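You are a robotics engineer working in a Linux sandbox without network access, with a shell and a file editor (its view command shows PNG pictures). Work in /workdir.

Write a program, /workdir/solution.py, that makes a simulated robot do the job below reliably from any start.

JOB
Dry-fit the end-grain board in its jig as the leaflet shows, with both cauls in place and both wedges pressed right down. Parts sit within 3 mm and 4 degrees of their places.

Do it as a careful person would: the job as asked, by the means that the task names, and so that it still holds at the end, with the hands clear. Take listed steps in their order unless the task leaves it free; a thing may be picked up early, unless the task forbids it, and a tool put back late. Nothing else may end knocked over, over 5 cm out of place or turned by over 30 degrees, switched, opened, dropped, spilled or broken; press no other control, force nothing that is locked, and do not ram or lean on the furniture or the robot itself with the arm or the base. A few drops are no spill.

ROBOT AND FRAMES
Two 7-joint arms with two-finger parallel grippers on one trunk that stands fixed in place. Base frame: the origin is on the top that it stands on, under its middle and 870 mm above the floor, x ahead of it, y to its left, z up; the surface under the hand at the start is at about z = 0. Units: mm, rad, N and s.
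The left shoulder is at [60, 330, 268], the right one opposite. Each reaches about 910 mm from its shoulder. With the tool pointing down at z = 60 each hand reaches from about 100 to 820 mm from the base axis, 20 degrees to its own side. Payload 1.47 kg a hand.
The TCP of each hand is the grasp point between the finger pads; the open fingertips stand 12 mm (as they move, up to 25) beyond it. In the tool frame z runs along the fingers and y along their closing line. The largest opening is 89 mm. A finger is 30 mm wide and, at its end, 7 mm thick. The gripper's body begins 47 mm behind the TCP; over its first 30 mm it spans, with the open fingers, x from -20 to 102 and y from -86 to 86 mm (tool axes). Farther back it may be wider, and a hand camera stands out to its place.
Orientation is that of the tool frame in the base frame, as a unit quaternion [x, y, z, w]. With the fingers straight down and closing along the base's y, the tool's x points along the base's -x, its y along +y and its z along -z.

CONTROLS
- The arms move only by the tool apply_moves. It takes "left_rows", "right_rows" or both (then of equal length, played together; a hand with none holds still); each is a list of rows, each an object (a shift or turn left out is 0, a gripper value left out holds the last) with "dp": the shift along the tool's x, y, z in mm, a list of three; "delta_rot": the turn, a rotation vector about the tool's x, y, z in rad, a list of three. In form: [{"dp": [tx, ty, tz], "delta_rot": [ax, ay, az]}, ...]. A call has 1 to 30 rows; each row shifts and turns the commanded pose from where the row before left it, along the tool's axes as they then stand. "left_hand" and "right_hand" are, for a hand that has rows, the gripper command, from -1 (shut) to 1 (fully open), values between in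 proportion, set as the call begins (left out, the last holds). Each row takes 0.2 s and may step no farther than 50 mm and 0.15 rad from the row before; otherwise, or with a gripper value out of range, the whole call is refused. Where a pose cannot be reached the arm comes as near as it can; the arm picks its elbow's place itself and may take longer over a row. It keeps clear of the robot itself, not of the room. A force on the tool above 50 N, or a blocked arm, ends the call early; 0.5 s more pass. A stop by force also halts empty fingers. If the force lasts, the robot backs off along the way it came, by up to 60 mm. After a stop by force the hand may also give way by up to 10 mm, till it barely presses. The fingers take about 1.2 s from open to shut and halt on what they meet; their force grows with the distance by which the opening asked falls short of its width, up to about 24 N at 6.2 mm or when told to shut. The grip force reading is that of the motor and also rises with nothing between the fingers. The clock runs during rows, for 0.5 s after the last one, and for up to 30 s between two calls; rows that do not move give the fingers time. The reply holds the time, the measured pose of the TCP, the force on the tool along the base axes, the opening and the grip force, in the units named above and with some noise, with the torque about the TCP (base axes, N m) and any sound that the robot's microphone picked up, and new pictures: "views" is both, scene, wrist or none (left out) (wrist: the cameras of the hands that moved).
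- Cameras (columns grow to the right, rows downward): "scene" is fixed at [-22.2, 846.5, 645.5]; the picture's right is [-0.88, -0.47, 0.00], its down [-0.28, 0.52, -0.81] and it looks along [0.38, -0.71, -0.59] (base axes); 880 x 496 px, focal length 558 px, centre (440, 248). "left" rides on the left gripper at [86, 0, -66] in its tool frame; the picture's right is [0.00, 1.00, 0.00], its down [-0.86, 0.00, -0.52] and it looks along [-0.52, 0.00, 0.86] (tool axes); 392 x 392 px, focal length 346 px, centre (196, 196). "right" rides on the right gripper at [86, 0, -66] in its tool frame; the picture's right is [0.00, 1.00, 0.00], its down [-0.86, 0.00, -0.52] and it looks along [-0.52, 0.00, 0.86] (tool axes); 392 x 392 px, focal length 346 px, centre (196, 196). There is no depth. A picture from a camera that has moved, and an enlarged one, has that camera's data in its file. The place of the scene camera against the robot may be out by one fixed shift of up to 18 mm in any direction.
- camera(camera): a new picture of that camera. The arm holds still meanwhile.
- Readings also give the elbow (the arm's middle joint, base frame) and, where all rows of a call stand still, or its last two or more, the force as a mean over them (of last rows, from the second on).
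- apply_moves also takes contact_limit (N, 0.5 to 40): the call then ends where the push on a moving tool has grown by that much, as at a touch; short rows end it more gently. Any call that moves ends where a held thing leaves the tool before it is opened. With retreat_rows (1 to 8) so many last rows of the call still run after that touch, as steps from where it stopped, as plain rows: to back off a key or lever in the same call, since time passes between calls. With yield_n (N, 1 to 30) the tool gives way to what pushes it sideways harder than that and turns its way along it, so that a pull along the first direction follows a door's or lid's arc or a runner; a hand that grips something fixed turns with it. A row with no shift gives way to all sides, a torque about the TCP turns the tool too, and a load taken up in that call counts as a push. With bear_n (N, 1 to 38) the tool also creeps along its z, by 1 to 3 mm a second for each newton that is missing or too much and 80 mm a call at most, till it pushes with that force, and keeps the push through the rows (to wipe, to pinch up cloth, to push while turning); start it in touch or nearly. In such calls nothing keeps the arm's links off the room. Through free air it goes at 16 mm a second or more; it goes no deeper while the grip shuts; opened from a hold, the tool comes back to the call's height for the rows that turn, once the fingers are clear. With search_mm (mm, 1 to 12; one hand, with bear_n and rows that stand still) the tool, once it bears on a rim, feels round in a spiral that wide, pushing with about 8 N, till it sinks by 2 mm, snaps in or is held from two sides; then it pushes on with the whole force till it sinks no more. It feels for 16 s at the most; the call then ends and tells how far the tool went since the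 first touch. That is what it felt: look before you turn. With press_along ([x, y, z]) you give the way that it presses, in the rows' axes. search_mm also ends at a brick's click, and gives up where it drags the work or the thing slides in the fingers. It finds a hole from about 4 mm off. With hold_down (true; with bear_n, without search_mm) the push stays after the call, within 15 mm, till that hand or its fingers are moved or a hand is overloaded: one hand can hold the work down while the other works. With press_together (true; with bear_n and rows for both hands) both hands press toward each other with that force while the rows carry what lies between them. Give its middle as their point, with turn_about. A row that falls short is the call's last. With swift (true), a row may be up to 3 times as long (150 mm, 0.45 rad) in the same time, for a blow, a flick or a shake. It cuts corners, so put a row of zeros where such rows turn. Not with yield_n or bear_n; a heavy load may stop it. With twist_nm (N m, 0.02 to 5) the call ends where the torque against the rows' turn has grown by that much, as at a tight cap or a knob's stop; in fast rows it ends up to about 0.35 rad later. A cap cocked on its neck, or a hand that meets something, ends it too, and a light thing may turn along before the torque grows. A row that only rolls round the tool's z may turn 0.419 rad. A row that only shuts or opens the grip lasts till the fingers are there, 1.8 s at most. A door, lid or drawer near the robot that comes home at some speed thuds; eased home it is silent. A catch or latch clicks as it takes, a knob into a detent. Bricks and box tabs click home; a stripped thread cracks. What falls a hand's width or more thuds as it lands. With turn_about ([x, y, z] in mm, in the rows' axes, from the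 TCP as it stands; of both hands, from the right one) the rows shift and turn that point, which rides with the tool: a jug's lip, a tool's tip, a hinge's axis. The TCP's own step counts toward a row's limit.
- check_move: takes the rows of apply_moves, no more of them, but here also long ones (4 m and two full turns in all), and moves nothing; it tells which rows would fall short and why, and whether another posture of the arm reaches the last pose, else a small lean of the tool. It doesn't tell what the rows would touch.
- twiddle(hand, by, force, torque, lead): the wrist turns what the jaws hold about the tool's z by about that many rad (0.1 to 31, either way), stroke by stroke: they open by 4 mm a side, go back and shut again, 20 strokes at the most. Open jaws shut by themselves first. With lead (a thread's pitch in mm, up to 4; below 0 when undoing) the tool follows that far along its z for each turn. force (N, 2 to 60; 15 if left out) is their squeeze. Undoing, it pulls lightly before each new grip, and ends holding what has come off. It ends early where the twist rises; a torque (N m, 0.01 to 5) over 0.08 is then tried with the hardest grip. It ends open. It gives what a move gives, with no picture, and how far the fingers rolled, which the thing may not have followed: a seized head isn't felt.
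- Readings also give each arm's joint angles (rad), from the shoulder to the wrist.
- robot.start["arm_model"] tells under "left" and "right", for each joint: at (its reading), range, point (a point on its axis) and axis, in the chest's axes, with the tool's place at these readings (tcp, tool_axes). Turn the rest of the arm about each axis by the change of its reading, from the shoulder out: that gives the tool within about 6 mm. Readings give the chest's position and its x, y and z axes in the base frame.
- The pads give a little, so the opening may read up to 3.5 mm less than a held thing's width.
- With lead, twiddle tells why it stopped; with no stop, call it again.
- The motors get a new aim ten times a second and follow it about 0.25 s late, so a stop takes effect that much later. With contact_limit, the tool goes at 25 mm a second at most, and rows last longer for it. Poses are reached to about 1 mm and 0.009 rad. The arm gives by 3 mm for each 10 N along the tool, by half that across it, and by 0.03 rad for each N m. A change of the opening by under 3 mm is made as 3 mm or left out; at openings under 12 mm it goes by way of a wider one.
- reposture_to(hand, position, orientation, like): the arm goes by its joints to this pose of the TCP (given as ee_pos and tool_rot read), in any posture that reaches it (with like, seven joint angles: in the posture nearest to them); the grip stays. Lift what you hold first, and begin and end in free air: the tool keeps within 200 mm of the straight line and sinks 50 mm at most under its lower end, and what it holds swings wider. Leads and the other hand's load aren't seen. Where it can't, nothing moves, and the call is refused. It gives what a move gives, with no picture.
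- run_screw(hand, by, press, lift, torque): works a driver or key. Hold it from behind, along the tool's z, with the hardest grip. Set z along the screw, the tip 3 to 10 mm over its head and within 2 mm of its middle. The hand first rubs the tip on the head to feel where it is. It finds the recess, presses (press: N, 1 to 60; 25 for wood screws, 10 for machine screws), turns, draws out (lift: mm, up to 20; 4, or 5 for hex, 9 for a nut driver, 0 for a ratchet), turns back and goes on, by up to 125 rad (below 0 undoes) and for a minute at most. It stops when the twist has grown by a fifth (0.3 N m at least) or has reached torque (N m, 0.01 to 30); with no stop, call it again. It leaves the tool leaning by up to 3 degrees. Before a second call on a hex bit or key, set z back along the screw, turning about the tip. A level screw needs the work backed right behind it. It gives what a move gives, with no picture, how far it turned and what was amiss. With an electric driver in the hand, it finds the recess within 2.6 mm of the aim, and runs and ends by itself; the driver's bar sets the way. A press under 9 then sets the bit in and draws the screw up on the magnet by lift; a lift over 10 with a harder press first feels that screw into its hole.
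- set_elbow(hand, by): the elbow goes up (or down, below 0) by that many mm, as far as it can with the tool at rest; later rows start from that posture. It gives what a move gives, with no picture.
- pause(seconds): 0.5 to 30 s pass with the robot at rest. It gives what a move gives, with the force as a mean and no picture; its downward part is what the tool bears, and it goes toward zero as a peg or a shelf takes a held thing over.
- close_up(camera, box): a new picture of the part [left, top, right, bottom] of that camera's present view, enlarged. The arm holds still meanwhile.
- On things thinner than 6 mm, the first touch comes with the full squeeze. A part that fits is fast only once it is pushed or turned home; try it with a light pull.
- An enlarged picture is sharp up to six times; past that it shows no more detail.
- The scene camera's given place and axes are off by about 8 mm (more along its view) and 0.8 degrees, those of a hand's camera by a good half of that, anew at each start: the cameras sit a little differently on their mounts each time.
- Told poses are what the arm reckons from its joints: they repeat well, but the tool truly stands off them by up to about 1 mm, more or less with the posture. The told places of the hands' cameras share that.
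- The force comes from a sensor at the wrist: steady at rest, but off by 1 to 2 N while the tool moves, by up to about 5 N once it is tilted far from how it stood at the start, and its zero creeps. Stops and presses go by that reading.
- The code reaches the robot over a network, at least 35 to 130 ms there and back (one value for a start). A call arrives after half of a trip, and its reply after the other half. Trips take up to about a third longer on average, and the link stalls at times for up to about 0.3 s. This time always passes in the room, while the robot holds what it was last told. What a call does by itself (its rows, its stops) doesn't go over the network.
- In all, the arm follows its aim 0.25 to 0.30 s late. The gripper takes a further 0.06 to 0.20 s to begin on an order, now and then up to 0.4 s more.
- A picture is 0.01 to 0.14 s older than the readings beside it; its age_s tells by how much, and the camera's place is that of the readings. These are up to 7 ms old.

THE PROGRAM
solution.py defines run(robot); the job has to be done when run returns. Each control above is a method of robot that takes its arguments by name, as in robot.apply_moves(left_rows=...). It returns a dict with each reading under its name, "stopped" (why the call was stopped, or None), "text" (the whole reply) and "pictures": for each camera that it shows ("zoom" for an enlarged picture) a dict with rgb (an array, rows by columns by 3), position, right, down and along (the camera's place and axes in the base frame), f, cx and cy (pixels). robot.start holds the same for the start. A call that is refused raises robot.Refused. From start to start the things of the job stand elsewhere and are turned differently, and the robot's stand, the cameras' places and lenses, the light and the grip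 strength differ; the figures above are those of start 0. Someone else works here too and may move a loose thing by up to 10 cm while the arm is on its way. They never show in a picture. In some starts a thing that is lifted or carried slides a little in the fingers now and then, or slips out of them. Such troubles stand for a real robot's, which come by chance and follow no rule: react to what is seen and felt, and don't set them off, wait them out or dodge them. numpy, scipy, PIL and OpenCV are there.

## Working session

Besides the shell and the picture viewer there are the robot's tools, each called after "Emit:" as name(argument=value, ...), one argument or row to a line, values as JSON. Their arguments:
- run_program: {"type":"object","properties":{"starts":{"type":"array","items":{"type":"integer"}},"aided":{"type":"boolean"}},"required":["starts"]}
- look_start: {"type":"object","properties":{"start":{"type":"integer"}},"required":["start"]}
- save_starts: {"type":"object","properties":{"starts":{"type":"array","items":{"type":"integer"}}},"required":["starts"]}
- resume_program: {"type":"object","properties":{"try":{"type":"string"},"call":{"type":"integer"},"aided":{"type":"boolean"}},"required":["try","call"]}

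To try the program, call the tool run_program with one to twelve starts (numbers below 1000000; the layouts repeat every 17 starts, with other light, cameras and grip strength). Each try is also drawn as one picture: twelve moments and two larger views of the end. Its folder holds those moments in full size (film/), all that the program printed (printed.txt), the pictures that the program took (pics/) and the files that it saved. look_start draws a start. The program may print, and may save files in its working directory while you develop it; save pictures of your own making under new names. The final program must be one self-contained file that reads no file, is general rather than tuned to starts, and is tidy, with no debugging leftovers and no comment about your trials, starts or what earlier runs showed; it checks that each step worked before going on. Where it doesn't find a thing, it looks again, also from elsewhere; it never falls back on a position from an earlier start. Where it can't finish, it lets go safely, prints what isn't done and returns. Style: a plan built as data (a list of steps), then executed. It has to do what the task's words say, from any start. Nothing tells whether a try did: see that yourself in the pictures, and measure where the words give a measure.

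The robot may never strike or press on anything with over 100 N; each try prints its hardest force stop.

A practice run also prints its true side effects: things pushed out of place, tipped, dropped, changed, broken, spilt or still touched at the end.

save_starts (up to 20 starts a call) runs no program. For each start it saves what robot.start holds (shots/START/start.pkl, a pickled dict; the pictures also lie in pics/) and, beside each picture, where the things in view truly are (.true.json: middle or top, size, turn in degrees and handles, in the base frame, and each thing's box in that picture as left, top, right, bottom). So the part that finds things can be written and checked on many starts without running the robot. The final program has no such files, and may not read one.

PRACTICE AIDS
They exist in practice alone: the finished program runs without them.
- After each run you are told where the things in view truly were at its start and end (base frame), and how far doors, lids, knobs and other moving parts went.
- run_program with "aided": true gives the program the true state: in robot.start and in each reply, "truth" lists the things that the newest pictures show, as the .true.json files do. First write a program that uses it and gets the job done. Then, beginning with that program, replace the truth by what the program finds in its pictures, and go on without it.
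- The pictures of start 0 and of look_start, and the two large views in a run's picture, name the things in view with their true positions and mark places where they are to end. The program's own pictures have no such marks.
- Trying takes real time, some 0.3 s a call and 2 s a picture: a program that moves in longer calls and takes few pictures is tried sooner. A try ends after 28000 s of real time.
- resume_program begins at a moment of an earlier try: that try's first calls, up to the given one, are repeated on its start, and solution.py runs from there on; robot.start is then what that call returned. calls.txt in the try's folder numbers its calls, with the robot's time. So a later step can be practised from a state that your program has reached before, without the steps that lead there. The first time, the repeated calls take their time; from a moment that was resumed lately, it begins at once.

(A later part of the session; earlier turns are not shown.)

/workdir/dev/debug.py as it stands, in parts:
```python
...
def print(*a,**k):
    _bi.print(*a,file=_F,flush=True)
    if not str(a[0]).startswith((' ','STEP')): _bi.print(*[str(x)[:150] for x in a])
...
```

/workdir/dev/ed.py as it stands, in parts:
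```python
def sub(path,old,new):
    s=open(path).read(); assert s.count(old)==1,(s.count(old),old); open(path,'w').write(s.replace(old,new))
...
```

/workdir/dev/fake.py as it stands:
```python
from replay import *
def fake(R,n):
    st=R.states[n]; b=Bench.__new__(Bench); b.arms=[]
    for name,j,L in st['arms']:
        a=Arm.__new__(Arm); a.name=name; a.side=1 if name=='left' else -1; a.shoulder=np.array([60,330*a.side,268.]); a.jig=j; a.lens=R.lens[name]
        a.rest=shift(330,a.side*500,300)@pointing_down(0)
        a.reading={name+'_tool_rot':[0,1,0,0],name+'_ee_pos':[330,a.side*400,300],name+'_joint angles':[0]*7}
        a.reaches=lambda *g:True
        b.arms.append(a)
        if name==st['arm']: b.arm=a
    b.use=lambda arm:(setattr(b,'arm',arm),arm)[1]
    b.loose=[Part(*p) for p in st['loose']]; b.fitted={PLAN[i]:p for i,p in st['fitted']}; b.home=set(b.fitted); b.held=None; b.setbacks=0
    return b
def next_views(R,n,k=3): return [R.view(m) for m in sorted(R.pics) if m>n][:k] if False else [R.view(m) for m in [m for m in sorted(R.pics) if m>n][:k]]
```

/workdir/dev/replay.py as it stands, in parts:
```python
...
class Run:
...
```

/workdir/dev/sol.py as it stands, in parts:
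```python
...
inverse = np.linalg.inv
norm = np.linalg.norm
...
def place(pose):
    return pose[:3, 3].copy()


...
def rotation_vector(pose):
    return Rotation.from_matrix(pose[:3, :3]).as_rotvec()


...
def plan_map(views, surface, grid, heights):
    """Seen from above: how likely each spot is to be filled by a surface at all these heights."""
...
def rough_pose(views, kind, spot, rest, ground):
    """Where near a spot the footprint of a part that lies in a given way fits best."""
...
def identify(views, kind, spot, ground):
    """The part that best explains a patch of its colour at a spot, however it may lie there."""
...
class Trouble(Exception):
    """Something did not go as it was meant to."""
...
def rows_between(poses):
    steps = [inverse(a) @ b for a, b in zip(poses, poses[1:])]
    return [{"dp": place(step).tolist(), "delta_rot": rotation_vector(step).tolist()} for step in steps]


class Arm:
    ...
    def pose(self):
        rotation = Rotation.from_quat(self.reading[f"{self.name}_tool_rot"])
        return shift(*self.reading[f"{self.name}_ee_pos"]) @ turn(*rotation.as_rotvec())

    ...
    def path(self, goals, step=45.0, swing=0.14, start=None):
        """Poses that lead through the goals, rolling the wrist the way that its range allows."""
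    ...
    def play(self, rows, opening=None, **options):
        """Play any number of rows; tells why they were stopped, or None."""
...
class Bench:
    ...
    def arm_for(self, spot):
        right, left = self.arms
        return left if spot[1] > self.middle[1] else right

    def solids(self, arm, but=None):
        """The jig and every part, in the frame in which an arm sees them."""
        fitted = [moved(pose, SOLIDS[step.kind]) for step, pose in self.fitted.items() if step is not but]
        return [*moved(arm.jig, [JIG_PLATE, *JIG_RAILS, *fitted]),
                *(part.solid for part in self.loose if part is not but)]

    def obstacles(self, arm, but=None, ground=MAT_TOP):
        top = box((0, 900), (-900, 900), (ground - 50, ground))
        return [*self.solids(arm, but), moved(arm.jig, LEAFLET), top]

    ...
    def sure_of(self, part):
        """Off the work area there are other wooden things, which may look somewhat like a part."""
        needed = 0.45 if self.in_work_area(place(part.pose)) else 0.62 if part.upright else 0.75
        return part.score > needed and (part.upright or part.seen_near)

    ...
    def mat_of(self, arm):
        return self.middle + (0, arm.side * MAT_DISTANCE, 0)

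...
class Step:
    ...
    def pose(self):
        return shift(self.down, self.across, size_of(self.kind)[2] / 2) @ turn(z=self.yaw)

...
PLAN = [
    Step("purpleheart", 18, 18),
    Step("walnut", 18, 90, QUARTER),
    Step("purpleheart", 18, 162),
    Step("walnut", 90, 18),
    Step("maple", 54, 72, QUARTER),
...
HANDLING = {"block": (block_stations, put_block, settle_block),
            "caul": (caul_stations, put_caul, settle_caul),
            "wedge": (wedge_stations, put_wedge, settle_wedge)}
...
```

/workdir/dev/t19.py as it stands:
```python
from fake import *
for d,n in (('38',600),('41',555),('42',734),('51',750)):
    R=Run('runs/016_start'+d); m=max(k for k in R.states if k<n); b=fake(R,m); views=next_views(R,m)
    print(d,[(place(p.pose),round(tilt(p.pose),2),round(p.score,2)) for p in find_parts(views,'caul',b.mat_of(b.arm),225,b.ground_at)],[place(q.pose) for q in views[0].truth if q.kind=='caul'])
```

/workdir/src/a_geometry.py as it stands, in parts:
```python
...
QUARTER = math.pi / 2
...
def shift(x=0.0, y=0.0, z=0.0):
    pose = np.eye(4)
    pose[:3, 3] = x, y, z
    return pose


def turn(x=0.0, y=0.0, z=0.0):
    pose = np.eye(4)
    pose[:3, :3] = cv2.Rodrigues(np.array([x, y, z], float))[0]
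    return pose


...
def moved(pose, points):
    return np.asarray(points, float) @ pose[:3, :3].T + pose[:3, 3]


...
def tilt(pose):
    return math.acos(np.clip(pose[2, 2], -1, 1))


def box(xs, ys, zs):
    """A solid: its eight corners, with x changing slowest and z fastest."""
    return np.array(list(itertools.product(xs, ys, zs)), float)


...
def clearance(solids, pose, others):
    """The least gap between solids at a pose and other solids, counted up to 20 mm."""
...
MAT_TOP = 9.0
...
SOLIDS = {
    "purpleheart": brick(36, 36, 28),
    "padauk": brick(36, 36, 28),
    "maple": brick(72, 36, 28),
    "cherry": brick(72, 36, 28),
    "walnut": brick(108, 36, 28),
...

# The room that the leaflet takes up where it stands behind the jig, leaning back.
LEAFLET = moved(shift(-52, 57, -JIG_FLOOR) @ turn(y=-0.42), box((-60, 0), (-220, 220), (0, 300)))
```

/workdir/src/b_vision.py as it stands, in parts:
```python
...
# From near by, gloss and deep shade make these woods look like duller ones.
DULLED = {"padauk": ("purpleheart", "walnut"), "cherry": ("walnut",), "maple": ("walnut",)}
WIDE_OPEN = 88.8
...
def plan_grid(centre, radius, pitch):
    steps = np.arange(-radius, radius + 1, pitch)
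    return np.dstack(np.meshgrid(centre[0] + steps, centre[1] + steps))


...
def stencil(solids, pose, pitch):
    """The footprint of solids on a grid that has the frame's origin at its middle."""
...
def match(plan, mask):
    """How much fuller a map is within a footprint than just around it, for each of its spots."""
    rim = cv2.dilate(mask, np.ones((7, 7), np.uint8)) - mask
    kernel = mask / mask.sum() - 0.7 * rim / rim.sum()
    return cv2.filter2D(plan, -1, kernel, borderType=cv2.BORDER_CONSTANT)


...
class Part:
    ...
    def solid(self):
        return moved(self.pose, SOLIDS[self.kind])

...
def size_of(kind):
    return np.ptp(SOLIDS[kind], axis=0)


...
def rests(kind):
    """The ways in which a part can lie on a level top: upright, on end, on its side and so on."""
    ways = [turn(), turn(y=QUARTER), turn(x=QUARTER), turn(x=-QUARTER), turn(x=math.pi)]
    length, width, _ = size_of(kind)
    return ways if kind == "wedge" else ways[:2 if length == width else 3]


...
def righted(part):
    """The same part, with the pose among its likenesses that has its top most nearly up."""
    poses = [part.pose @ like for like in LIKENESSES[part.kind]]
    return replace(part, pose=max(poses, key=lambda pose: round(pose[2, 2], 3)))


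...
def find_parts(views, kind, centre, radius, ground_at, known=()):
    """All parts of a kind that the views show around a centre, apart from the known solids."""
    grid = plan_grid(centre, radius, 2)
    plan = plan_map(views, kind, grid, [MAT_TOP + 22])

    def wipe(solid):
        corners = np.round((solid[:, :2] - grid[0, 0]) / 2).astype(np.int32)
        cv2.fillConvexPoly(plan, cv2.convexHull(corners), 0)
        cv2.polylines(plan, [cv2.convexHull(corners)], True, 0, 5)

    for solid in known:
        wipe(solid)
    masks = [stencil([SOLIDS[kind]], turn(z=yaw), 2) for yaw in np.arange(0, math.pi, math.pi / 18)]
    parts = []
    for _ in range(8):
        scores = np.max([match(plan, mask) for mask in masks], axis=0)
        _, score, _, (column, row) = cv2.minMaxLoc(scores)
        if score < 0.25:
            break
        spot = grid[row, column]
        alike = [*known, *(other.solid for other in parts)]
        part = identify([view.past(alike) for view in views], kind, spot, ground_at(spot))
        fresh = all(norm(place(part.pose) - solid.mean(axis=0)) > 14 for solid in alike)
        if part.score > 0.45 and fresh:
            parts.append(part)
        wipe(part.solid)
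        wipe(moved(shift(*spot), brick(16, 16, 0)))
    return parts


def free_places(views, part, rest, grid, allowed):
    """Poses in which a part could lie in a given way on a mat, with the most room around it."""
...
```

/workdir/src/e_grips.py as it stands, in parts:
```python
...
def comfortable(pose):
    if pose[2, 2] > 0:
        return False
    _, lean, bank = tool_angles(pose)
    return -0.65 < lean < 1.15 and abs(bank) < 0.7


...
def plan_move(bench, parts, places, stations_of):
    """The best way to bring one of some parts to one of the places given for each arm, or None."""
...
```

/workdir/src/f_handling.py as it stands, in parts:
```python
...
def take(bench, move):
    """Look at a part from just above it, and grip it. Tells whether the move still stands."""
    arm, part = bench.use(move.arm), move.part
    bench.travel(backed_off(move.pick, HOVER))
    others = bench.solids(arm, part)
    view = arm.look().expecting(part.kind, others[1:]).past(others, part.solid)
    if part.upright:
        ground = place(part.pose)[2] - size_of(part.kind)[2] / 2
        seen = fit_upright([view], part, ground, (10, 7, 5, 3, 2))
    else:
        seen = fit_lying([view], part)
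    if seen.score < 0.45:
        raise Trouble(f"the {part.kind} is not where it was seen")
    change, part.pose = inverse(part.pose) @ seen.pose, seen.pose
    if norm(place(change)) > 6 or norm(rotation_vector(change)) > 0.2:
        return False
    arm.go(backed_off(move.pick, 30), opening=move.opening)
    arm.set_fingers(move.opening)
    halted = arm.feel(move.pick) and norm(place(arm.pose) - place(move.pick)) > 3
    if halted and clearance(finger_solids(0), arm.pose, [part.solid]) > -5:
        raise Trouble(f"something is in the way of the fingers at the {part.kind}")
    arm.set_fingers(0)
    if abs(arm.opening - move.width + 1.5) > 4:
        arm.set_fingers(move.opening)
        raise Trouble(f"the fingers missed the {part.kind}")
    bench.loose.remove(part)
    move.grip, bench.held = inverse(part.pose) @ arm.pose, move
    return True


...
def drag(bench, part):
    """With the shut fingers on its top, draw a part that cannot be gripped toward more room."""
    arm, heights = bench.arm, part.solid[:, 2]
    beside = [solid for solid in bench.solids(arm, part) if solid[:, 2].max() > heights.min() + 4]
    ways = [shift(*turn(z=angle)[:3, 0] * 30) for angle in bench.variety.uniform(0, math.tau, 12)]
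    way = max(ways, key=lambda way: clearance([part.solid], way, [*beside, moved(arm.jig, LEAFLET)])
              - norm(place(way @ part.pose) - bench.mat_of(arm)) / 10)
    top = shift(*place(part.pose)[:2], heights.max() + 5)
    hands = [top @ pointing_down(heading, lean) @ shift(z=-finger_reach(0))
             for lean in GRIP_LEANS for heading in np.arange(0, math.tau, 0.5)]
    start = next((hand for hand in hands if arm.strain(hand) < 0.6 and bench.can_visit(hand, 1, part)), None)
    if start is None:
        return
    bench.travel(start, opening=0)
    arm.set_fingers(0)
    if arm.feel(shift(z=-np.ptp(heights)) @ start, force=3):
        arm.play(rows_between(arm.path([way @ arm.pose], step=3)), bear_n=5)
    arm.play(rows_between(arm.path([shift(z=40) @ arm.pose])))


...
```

```bash
cd /workdir; python3 - <<'E'
import sys; sys.path.insert(0,'/workdir/dev')
from ed import sub,between
sub('src/b_vision.py','"maple": ("walnut",)}','"maple": ("walnut", "black")}')
sub('src/f_handling.py','''    if seen.score < 0.45:
        raise Trouble(f"the {part.kind} is not where it was seen")
    change, part.pose = inverse(part.pose) @ seen.pose, seen.pose
''','''    change = inverse(part.pose) @ seen.pose
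    unmoved = norm(place(change)) < 2.5 and norm(rotation_vector(change)) < 0.05
    if seen.score < (0.25 if unmoved else 0.45):
        raise Trouble(f"the {part.kind} is not where it was seen")
    part.pose = seen.pose
''')
E
F='plan cpu.*(right|left)|Looking|caul .*true|scan|drag'
dev/tr.sh 017_start49 14 | grep -E "$F" | grep -v review | sed -E 's/plan cpu [0-9.]+ //; s/err.*//' | cut -c1-150| head -24; echo; dev/tr.sh 017_start56 14 | grep -E 'plan cpu.*(right|left)|Looking' | sed -E 's/plan cpu [0-9.]+ //; s/err.*//' | cut -c1-150| head -24; grep -B2 "50 N\|above 50" runs/017_start60/trace.txt | sed -E 's/j\[[^]]*\]//; s/  +/ /g' | cut -c1-200 | head -4
```

```text
 right caul [370.8 -355.7 22.] y90.2 t0 s0.88 grip [33.4 0. 26.9] w16/30 pick [90.2 -17.2 -0.] put [229. -33.1 33.1] [90. -17.2 -0.]
 @526 take: caul [370.5 -355.3 22.] y90.2 t0 s0.90 | true [371.0, -355.0, 22.0] y-90.0 t0 
Looking again: FIXTURE 14
 @546 scan [313.5 -225.5 120.4] 290 cpu 2.8
 caul [334.2 -265.8 25.6] y-106.9 t89 s0.92 | true [334.0, -266.0, 23.0] y-107.0 t88 
 right caul [334.2 -265.8 25.6] y-106.9 t89 s0.92 grip [-13.7 -24.5 0.] w26/46 pick [-106.5 -23.5 1.3] put [395.5 -438.6 93.] [-60. 60.2 0.]
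 @560 fit_lying: caul [333.5 -268.5 25.1] y-106.6 t89 s0.95 | true [334.0, -266.0, 23.0] y-107.0 t88 
 right caul [395.5 -438.6 93.] y146.6 t90 s1.00 grip [99. 0. -7.] w16/36 pick [30. 0. -0.] put [395.5 -438.6 93.] [60. 0. -0.]
 @583 fit_lying: caul [397.6 -440.6 92.4] y59.4 t90 s0.98 | true [398.0, -440.0, 93.0] y-35.0 t90 
 right caul [395.5 -438.6 93.] y-120.0 t90 s1.00 grip [99. 0. 7.] w16/36 pick [60. 0. 0.] put [401.5 -440.6 93.] [-90. -0. -0.]
 @605 fit_lying: caul [394.1 -437.1 92.5] y64.3 t90 s0.98 | true [394.0, -437.0, 93.0] y-30.0 t90 
Looking again: stopped in row 5 (right hand): the held thing left the tool; the commanded pose is now the measured one
 @619 scan [398.3 -432.5 249.6] 290 cpu 3.5
 @628 scan [309.5 -350.6 20.1] 450 cpu 6.3
 @637 scan [309.5 -50.6 20.1] 450 cpu 3.6
 @648 scan [309.5 249.4 20.1] 450 cpu 3.3
 @658 scan [209.5 -250.6 20.1] 290 cpu 2.2
 @667 scan [209.5 -450.6 20.1] 290 cpu 0.9
 @677 scan [209.5 -50.6 20.1] 290 cpu 0.8
 @688 scan [209.5 149.4 20.1] 290 cpu 1.0
 @696 scan [209.5 349.4 20.1] 290 cpu 0.5
 @706 scan [409.5 -250.6 20.1] 290 cpu 2.4
 @715 scan [409.5 -450.6 20.1] 290 cpu 4.0
 @724 scan [409.5 -50.6 20.1] 290 cpu 2.0

 right wedg [317.1 -295.2 15.6] y-167.2 t83 s0.98 grip [0. -21.3 18.] w54/74 pick [-77.2 -22.4 0.1] put [376.5 -489. 32.] [-90. 60.2 -0.]
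Looking again: the caul could not be gripped as it lay
Looking again: the caul could not be gripped as it lay
Looking again: the caul could not be gripped as it lay
Looking again: the caul could not be gripped as it lay
 right caul [341.8 -260.5 8.7] y179.3 t84 s0.94 grip [-64.7 -23.7 -0.] w26/34 pick [0.2 18.2 -6.5] put [294.5 -303. 17.] [0. 17.2 0.]
 right caul [294.5 -303. 17.] y180.0 t90 s1.00 grip [-38.3 24.5 -0.] w26/34 pick [-0. -29.8 -0.] put [402.5 -335. 93.] [60. 60.2 0.]
 right caul [402.5 -335. 93.] y150.0 t90 s1.00 grip [-101. 0. -0.] w16/24 pick [-30. -0. -0.] put [234.5 -499. 93.] [-60. -0. -0.]
 right caul [234.5 -499. 93.] y120.0 t90 s1.00 grip [-99. 0. -7.] w16/24 pick [-60. 0. 0.] put [234.5 -507. 93.] [0. 0. -0.]
 right caul [234.5 -507. 93.] y0.0 t90 s1.00 grip [-98.8 -7. -0.] w26/34 pick [-90. -0. 0.] put [238.5 -483. 93.] [-90. -0. 0.]
 right caul [238.5 -483. 93.] y0.0 t90 s1.00 grip [-101. 0. -7.] w16/24 pick [0. 0. -0.] put [406.5 -335. 93.] [120. 0. -0.]
 right caul [406.5 -335. 93.] y120.0 t90 s1.00 grip [-97.9 0. 7.4] w16/24 pick [-60. 17.2 0.] put [406.5 -335. 93.] [-60. 17.2 -0.]
 right caul [406.5 -335. 93.] y120.0 t90 s1.00 grip [-97.9 0. -0.4] w16/24 pick [-60. 17.2 -0.] put [234.5 -503. 93.] [30. 17.2 -0.]
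 right caul [234.5 -503. 93.] y30.0 t90 s1.00 grip [-101. 0. -7.] w16/24 pick [30. 0. -0.] put [232.5 -509. 93.] [0. 0. -0.]
 right caul [232.5 -509. 93.] y0.0 t90 s1.00 grip [-101. 0. -0.] w16/24 pick [0. -0. -0.] put [390.5 -333. 93.] [0. -0. -0.]
 right caul [390.5 -333. 93.] y0.0 t90 s1.00 grip [-99. 0. -7.] w16/24 pick [0. 0. -0.] put [232.5 -501. 93.] [60. 0. -0.]
 right caul [232.5 -501. 93.] y60.0 t90 s1.00 grip [-98.8 -7. -0.] w26/34 pick [-30. -0. 0.] put [234.5 -499. 93.] [30. -0. 0.]
 right caul [234.5 -499. 93.] y120.0 t90 s1.00 grip [-101. 0. 7.] w16/24 pick [-60. -0. -0.] put [398.5 -335. 93.] [-30. -0. -0.]
 right caul [398.5 -335. 93.] y150.0 t90 s1.00 grip [-97.9 0. -14.4] w16/24 pick [-30. -17.2 0.] put [234.5 -499. 93.] [-60. -17.2 -0.]
Looking again: stopped in row 4 (right hand): the held thing left the tool; the commanded pose is now the measured one
 .520 t763 rearrange/drag/set_fingers l n1 [362.4 194.7 69.1] F[ 0.2 -0.3 -0.3] w0.0 g20.8 
 .521 t764 rearrange/drag/feel l n9 [362.1 194.6 60. ] F[ 0.3 -0.4 -0.1] w0.0 g21.1 row 4 (left hand): TOUCH 
 .522 t767 fetch/rearrange/drag l n11 [356.2 215.6 59.9] F[-0.9 0.3 2.6] w0.0 g20.3 row 10 (left hand): the force on the tool passed its limit at 50 N (the readings are from after the stop) {'stops so
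 TEXT ['stops so far: 1, the hardest at 50 N']
```

```bash
cd /workdir; python3 - <<'E'
import sys; sys.path.insert(0,'/workdir/dev')
from ed import sub,between
sub('src/f_handling.py','''    beside = [solid for solid in bench.solids(arm, part) if solid[:, 2].max() > heights.min() + 4]
    ways = [shift(*turn(z=angle)[:3, 0] * 30) for angle in bench.variety.uniform(0, math.tau, 12)]
    way = max(ways, key=lambda way: clearance([part.solid], way, [*beside, moved(arm.jig, LEAFLET)])
              - norm(place(way @ part.pose) - bench.mat_of(arm)) / 10)
''','''    mat = moved(shift(*bench.mat_of(arm)[:2]), MAT)
    beside = [solid for solid in (mat, *bench.obstacles(arm, part, ground=0))
              if solid[:, 2].max() > max(0, heights.min()) + 5]

    def merit(way):
        room = np.mean([clearance([part.solid], shift(*way * share), beside) for share in (0.3, 0.6, 1)])
        return room - norm(place(part.pose) + way - bench.mat_of(arm)) / 15

    length = max(30, size_of(part.kind)[0] * bench.variety.uniform(0.25, 0.6))
    angles = [*np.arange(4) * QUARTER, *bench.variety.uniform(0, math.tau, 6)]
    way = max(((arm.jig @ turn(z=angle))[:3, 0] * length for angle in angles), key=merit)
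''')
sub('src/f_handling.py','arm.play(rows_between(arm.path([way @ arm.pose], step=3)), bear_n=5)','arm.play(rows_between(arm.path([shift(*way) @ arm.pose], step=3.5)), bear_n=5, contact_limit=15)')
sub('src/a_geometry.py','''
# The room that the leaflet''','''
MAT = box((-140, 140), (-140, 140), (0, MAT_TOP))
# The room that the leaflet''')
sub('src/e_grips.py','-0.65 < lean < 1.15','-0.65 < lean < 1.33')
sub('src/b_vision.py','''    masks = [stencil([SOLIDS[kind]], turn(z=yaw), 2) for yaw in np.arange(0, math.pi, math.pi / 18)]
''','''    # Only a caul on its end covers too little to be noticed by its usual footprint.
    masks = [(weight, stencil([SOLIDS[kind]], turn(z=yaw) @ rest, 2))
             for weight, rest in zip((1, 0.5) if kind == "caul" else (1,), rests(kind))
             for yaw in np.arange(0, math.pi, math.pi / 18)]
''')
sub('src/b_vision.py','[match(plan, mask) for mask in masks]','[weight * match(plan, mask) for weight, mask in masks]')
E
./build.sh debug
export OMP_NUM_THREADS=1 OPENBLAS_NUM_THREADS=1; python3 dev/t19.py | sed 's/array//g'
cat > dev/t22.py <<'E'
# simulated chains of rearrangements from the logged states
from fake import *
def chain(b,step,part,views,n=9):
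    out=[]; so=HANDLING.get(step.kind,HANDLING['block'])[0]; arm=b.arm_for(place(part.pose))
    grid=plan_grid(b.mat_of(arm),200,2); handy=norm(grid-arm.shoulder[:2],axis=2)>235
    PL=[free_places(views,part,r,grid,handy) for r in rests(part.kind)]
    for i in range(n):
        if part.upright and i or (part.kind==step.kind!='wedge' and plan_move(b,[part],{arm:[arm.jig@step.pose]},so)): return out+['ok']
        for k,pl in enumerate(PL[:1 if part.upright else None]):
            b.variety.shuffle(pl)
            if m:=pl and plan_move(b,[part],{arm:pl},plain_stations): break
        else: return out+['drag']
        part.pose=righted(Part(part.kind,m.goal)).pose; out.append(k)
    return out+['LOOP',[len(p) for p in PL]]
for d in sorted(glob.glob('runs/01[67]_start*'))[int(sys.argv[1])::2]:
    R=Run(d); done=set()
    for n,st in sorted(R.states.items()):
        step=PLAN[st['step']]; b=fake(R,n)
        ps=[p for p in b.loose if p.kind==step.kind and tilt(p.pose)>.8 and b.sure_of(p)]
        seg=R.txt.split(f' call {n} ')[-1].split('STEP')[0]
        if not ps or step in done or 'scan' in seg.split('plan cpu')[0] or 'views_of' not in seg.split('take')[0]: continue
        views=next_views(R,n)
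        if views[0].cam!=b.arm_for(place(ps[0].pose)).name: continue
        done.add(step); print(d[5:],n,step.kind,*chain(b,step,ps[0],views),flush=True)
E
(python3 dev/t22.py 0 > /tmp/o0 2>&1 & python3 dev/t22.py 1 > /tmp/o1 2>&1; wait); cat /tmp/o0 /tmp/o1 | sort -k3,3 | sed 's/_start/_/' | tr '\n' ';'; dev/tr.sh 017_start56 14 | grep -c check;  dev/tr.sh 017_start49 14 | grep -c check
```

```text
38 [(([ 326.36, -127.48,   36.5 ]), 0.04, 0.84), (([ 382.31, -427.96,   90.76]), 1.56, 0.75)] [([ 383., -429.,   93.]), ([ 326., -130.,   33.])]
41 [(([328.26, -80.58,  38.12]), 0.04, 0.87)] [([327., -81.,  33.]), ([ 398., -223.,   93.])]
42 [(([ 328.35, -230.14,   36.38]), 0.07, 0.85)] [([ 327., -230.,   33.]), ([ 373., -371.,   93.])]
51 [(([327.  , -30.17,  34.4 ]), 0.09, 0.82)] [([ 389., -175.,   93.]), ([326., -31.,  33.])]
                                                                ~~~~~~~~~^^^^^^^^^^^^^^^^^^^^^^^^^^^^^^^^^^^^^^^;                                                                ~~~~~~~~~^^^^^^^^^^^^^^^^^^^^^^^^^^^^^^^^^^^^^^^;                                             ~~~~~^^^^^^^^^^^^^^^^^^^^;                                             ~~~~~^^^^^^^^^^^^^^^^^^^^;                                   ^^^^^^^^^^^^^;                                   ^^^^^^^^^^^^^;    done.add(step); print(d[5:],n,step.kind,*chain(b,step,ps[0],views),flush=True);    done.add(step); print(d[5:],n,step.kind,*chain(b,step,ps[0],views),flush=True);    options += [(cost + handicap + bench.variety.uniform(0, max(0, bench.setbacks - 1)), move);    options += [(cost + handicap + bench.variety.uniform(0, max(0, bench.setbacks - 1)), move);    if part.upright and i or (part.kind==step.kind!='wedge' and plan_move(b,[part],{arm:[arm.jig@step.pose]},so)): return out+['ok'];    if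 part.upright and i or (part.kind==step.kind!='wedge' and plan_move(b,[part],{arm:[arm.jig@step.pose]},so)): return out+['ok'];  File "/workdir/dev/sol.py", line 1120, in plan_move;  File "/workdir/dev/sol.py", line 1120, in plan_move;  File "/workdir/dev/t22.py", line 24, in <module>;  File "/workdir/dev/t22.py", line 24, in <module>;  File "/workdir/dev/t22.py", line 8, in chain;  File "/workdir/dev/t22.py", line 8, in chain;AttributeError: 'Bench' object has no attribute 'variety';AttributeError: 'Bench' object has no attribute 'variety';Traceback (most recent call last):;Traceback (most recent call last):;93
2
```

```bash
cd /workdir; sed -i 's/b.setbacks=0/b.setbacks=0; b.variety=np.random.default_rng(0)/' dev/fake.py; export OMP_NUM_THREADS=1 OPENBLAS_NUM_THREADS=1
(python3 dev/t22.py 0 > /tmp/o0 2>&1 & python3 dev/t22.py 1 > /tmp/o1 2>&1; wait); cat /tmp/o0 /tmp/o1 | sort -k3,3 | sed 's/_start/_/' | tr '\n' ';' | cut -c1-2500; echo; awk '/^STEP/{on=($2==14)} on' runs/017_start56/trace.txt | grep -B1 check | sed -E 's/  +/ /g' | cut -c1-190 | sed -n 60,72p
cat > /tmp/t.py <<'E'
import sys; sys.path.insert(0,'/workdir/dev')
from fake import *
ims=[]
for d,n in (('41',555),('42',734),('51',750)):
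    R=Run('runs/016_start'+d); m=max(k for k in R.states if k<n); b=fake(R,m); views=next_views(R,m)
    t=[place(q.pose) for q in views[0].truth if q.kind=='caul' and q.pose[2,3]>80][0]
    grid=plan_grid(t,100,2); plan=plan_map(views,'caul',grid,[31])
    print([max(match(plan,stencil([SOLIDS['caul']],turn(z=y)@r,2)).max() for y in np.arange(0,3.1,.17)).round(2) for r in rests('caul')[:2]])
    p=identify(views,'caul',t[:2],9); print(place(p.pose),p.score,place(rough_pose(views,'caul',t[:2],rests('caul')[1],9)),t)
E
python3 /tmp/t.py
```

```text
016_38 565 caul 1 0 ok;016_39 543 caul drag;016_41 462 caul 1 ok;016_41 538 caul ok;016_42 685 caul 1 0 ok;016_50 637 caul 1 ok;016_51 495 caul 1 0 ok;016_51 536 caul 1 1 1 0 ok;017_49 546 caul 1 1 1 ok;017_53 541 caul drag;017_55 624 caul 1 0 ok;017_56 693 caul drag;017_57 555 caul 1 0 ok;017_57 610 caul 1 1 1 1 ok;017_60 774 caul drag;017_64 825 caul 1 1 0 ok;017_64 977 caul 1 1 ok;017_65 1193 caul 1 ok;017_67 569 caul 1 0 ok;017_67 623 caul 0 ok;017_65 596 cherry 2 1 1 1 1 0 ok;017_55 345 maple 0 ok;016_35 320 padauk 1 1 1 1 1 1 1 1 1 LOOP [12, 12];016_37 754 purpleheart 0 ok;016_42 510 purpleheart 0 ok;016_42 66 purpleheart 0 ok;016_45 542 purpleheart ok;016_46 64 purpleheart 0 ok;017_56 487 purpleheart 1 1 0 ok;017_61 108 purpleheart 0 ok;017_64 131 purpleheart 0 ok;017_64 550 purpleheart 0 ok;017_65 66 purpleheart 0 ok;016_37 807 walnut 0 ok;017_56 390 walnut 1 0 ok;017_60 371 walnut drag;017_60 478 walnut drag;016_38 701 wedge 0 ok;016_41 742 wedge 0 ok;016_42 819 wedge 1 0 ok;016_45 716 wedge 1 0 ok;016_45 763 wedge 1 0 ok;016_47 765 wedge 1 0 ok;016_51 836 wedge 0 ok;017_52 556 wedge 3 1 0 ok;017_52 601 wedge 0 ok;017_53 815 wedge 0 ok;017_54 610 wedge 0 ok;017_55 884 wedge 0 ok;017_57 762 wedge 0 ok;017_64 1156 wedge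 2 0 ok;017_65 1563 wedge 0 ok;017_67 783 wedge 0 ok;

 .1058 check right hand would fall short: row 2, 4 (row 2: joint 6, 7 at its end (1 is at the shoulder); short by 74.0 mm and 0.14 rad; another posture of the arm 
 .1059 check right hand would fall short: row 2, 4, 5 (row 2: joint 6, 7 at its end (1 is at the shoulder); short by 74.0 mm and 0.14 rad; another posture of the a
 .1060 check right hand would fall short: row 2, 4 (row 2: joint 6, 7 at its end (1 is at the shoulder); short by 74.0 mm and 0.14 rad; another posture of the arm 
--
 .1084 t1468 ELBOW [ 326. -478.4 360.3] j[-2.3 -0.9 0.9 1.9 -2.4 -1.7 3.1] [238.1, -200.2, 467.7] ['right hand out of reach, approached as far as the arm can: row 1']
 .1086 check right hand would fall short: row 9, 10 (row 9: joint 2, 7 at its end (1 is at the shoulder); short by 60.0 mm and 0.611 rad; another posture of the ar
 .1087 check right hand would fall short: row 1, 2, 3, 4, 5, 6, 7, 8 (row 1: joint 6, 7 at its end (1 is at the shoulder); short by 77.0 mm and 0.698 rad; another 
 .1088 check right hand would fall short: row 1, 2, 3, 4, 5, 6 (row 1: joint 6, 7 at its end (1 is at the shoulder); short by 60.0 mm and 0.576 rad; another postur
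 .1089 check right hand would fall short: row 1, 2, 3, 4, 5, 6 (row 1: joint 6, 7 at its end (1 is at the shoulder); short by 60.0 mm and 0.576 rad; another postur
 .1090 check right hand would fall short: row 1, 2, 3, 4, 5, 6 (row 1: joint 6, 7 at its end (1 is at the shoulder); short by 60.0 mm and 0.576 rad; another postur
 .1091 check right hand would fall short: row 1, 2, 3, 4, 5, 6, 7 (row 1: joint 6, 7 at its end (1 is at the shoulder); short by 60.0 mm and 0.576 rad; another pos
--
 .1112 t1498 ELBOW [ 326.4 -478.4 361.2] j[-2.3 -0.9 0.9 1.9 -2.4 -1.7 3.1] [239.0, -200.0, 466.0] ['right hand out of reach, approached as far as the arm can: row 1']
[np.float32(0.27), np.float32(0.45)]
[ 397.37 -222.33   94.4 ] 0.703590019745266 [ 396. -221.   93.] [ 398. -223.   93.]
[np.float32(0.26), np.float32(0.61)]
[ 374.09 -370.96   92.54] 0.8831098353426927 [ 375. -373.   93.] [ 373. -371.   93.]
[np.float32(0.24), np.float32(0.47)]
[ 388.45 -175.11   93.03] 0.7519338787726332 [ 387. -175.   93.] [ 389. -175.   93.]
```

```bash
cd /workdir && cat build.sh && wc -l src/*.py
```

```text
#!/bin/bash
cd /workdir
cat src/*.py > solution.py
cp solution.py dev/sol.py
for extra in "$@"; do cat dev/$extra.py >> solution.py; done
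python3 -m py_compile solution.py
  145 src/a_geometry.py
  503 src/b_vision.py
  176 src/c_arm.py
  193 src/d_bench.py
  166 src/e_grips.py
  279 src/f_handling.py
  195 src/g_job.py
 1657 total
```

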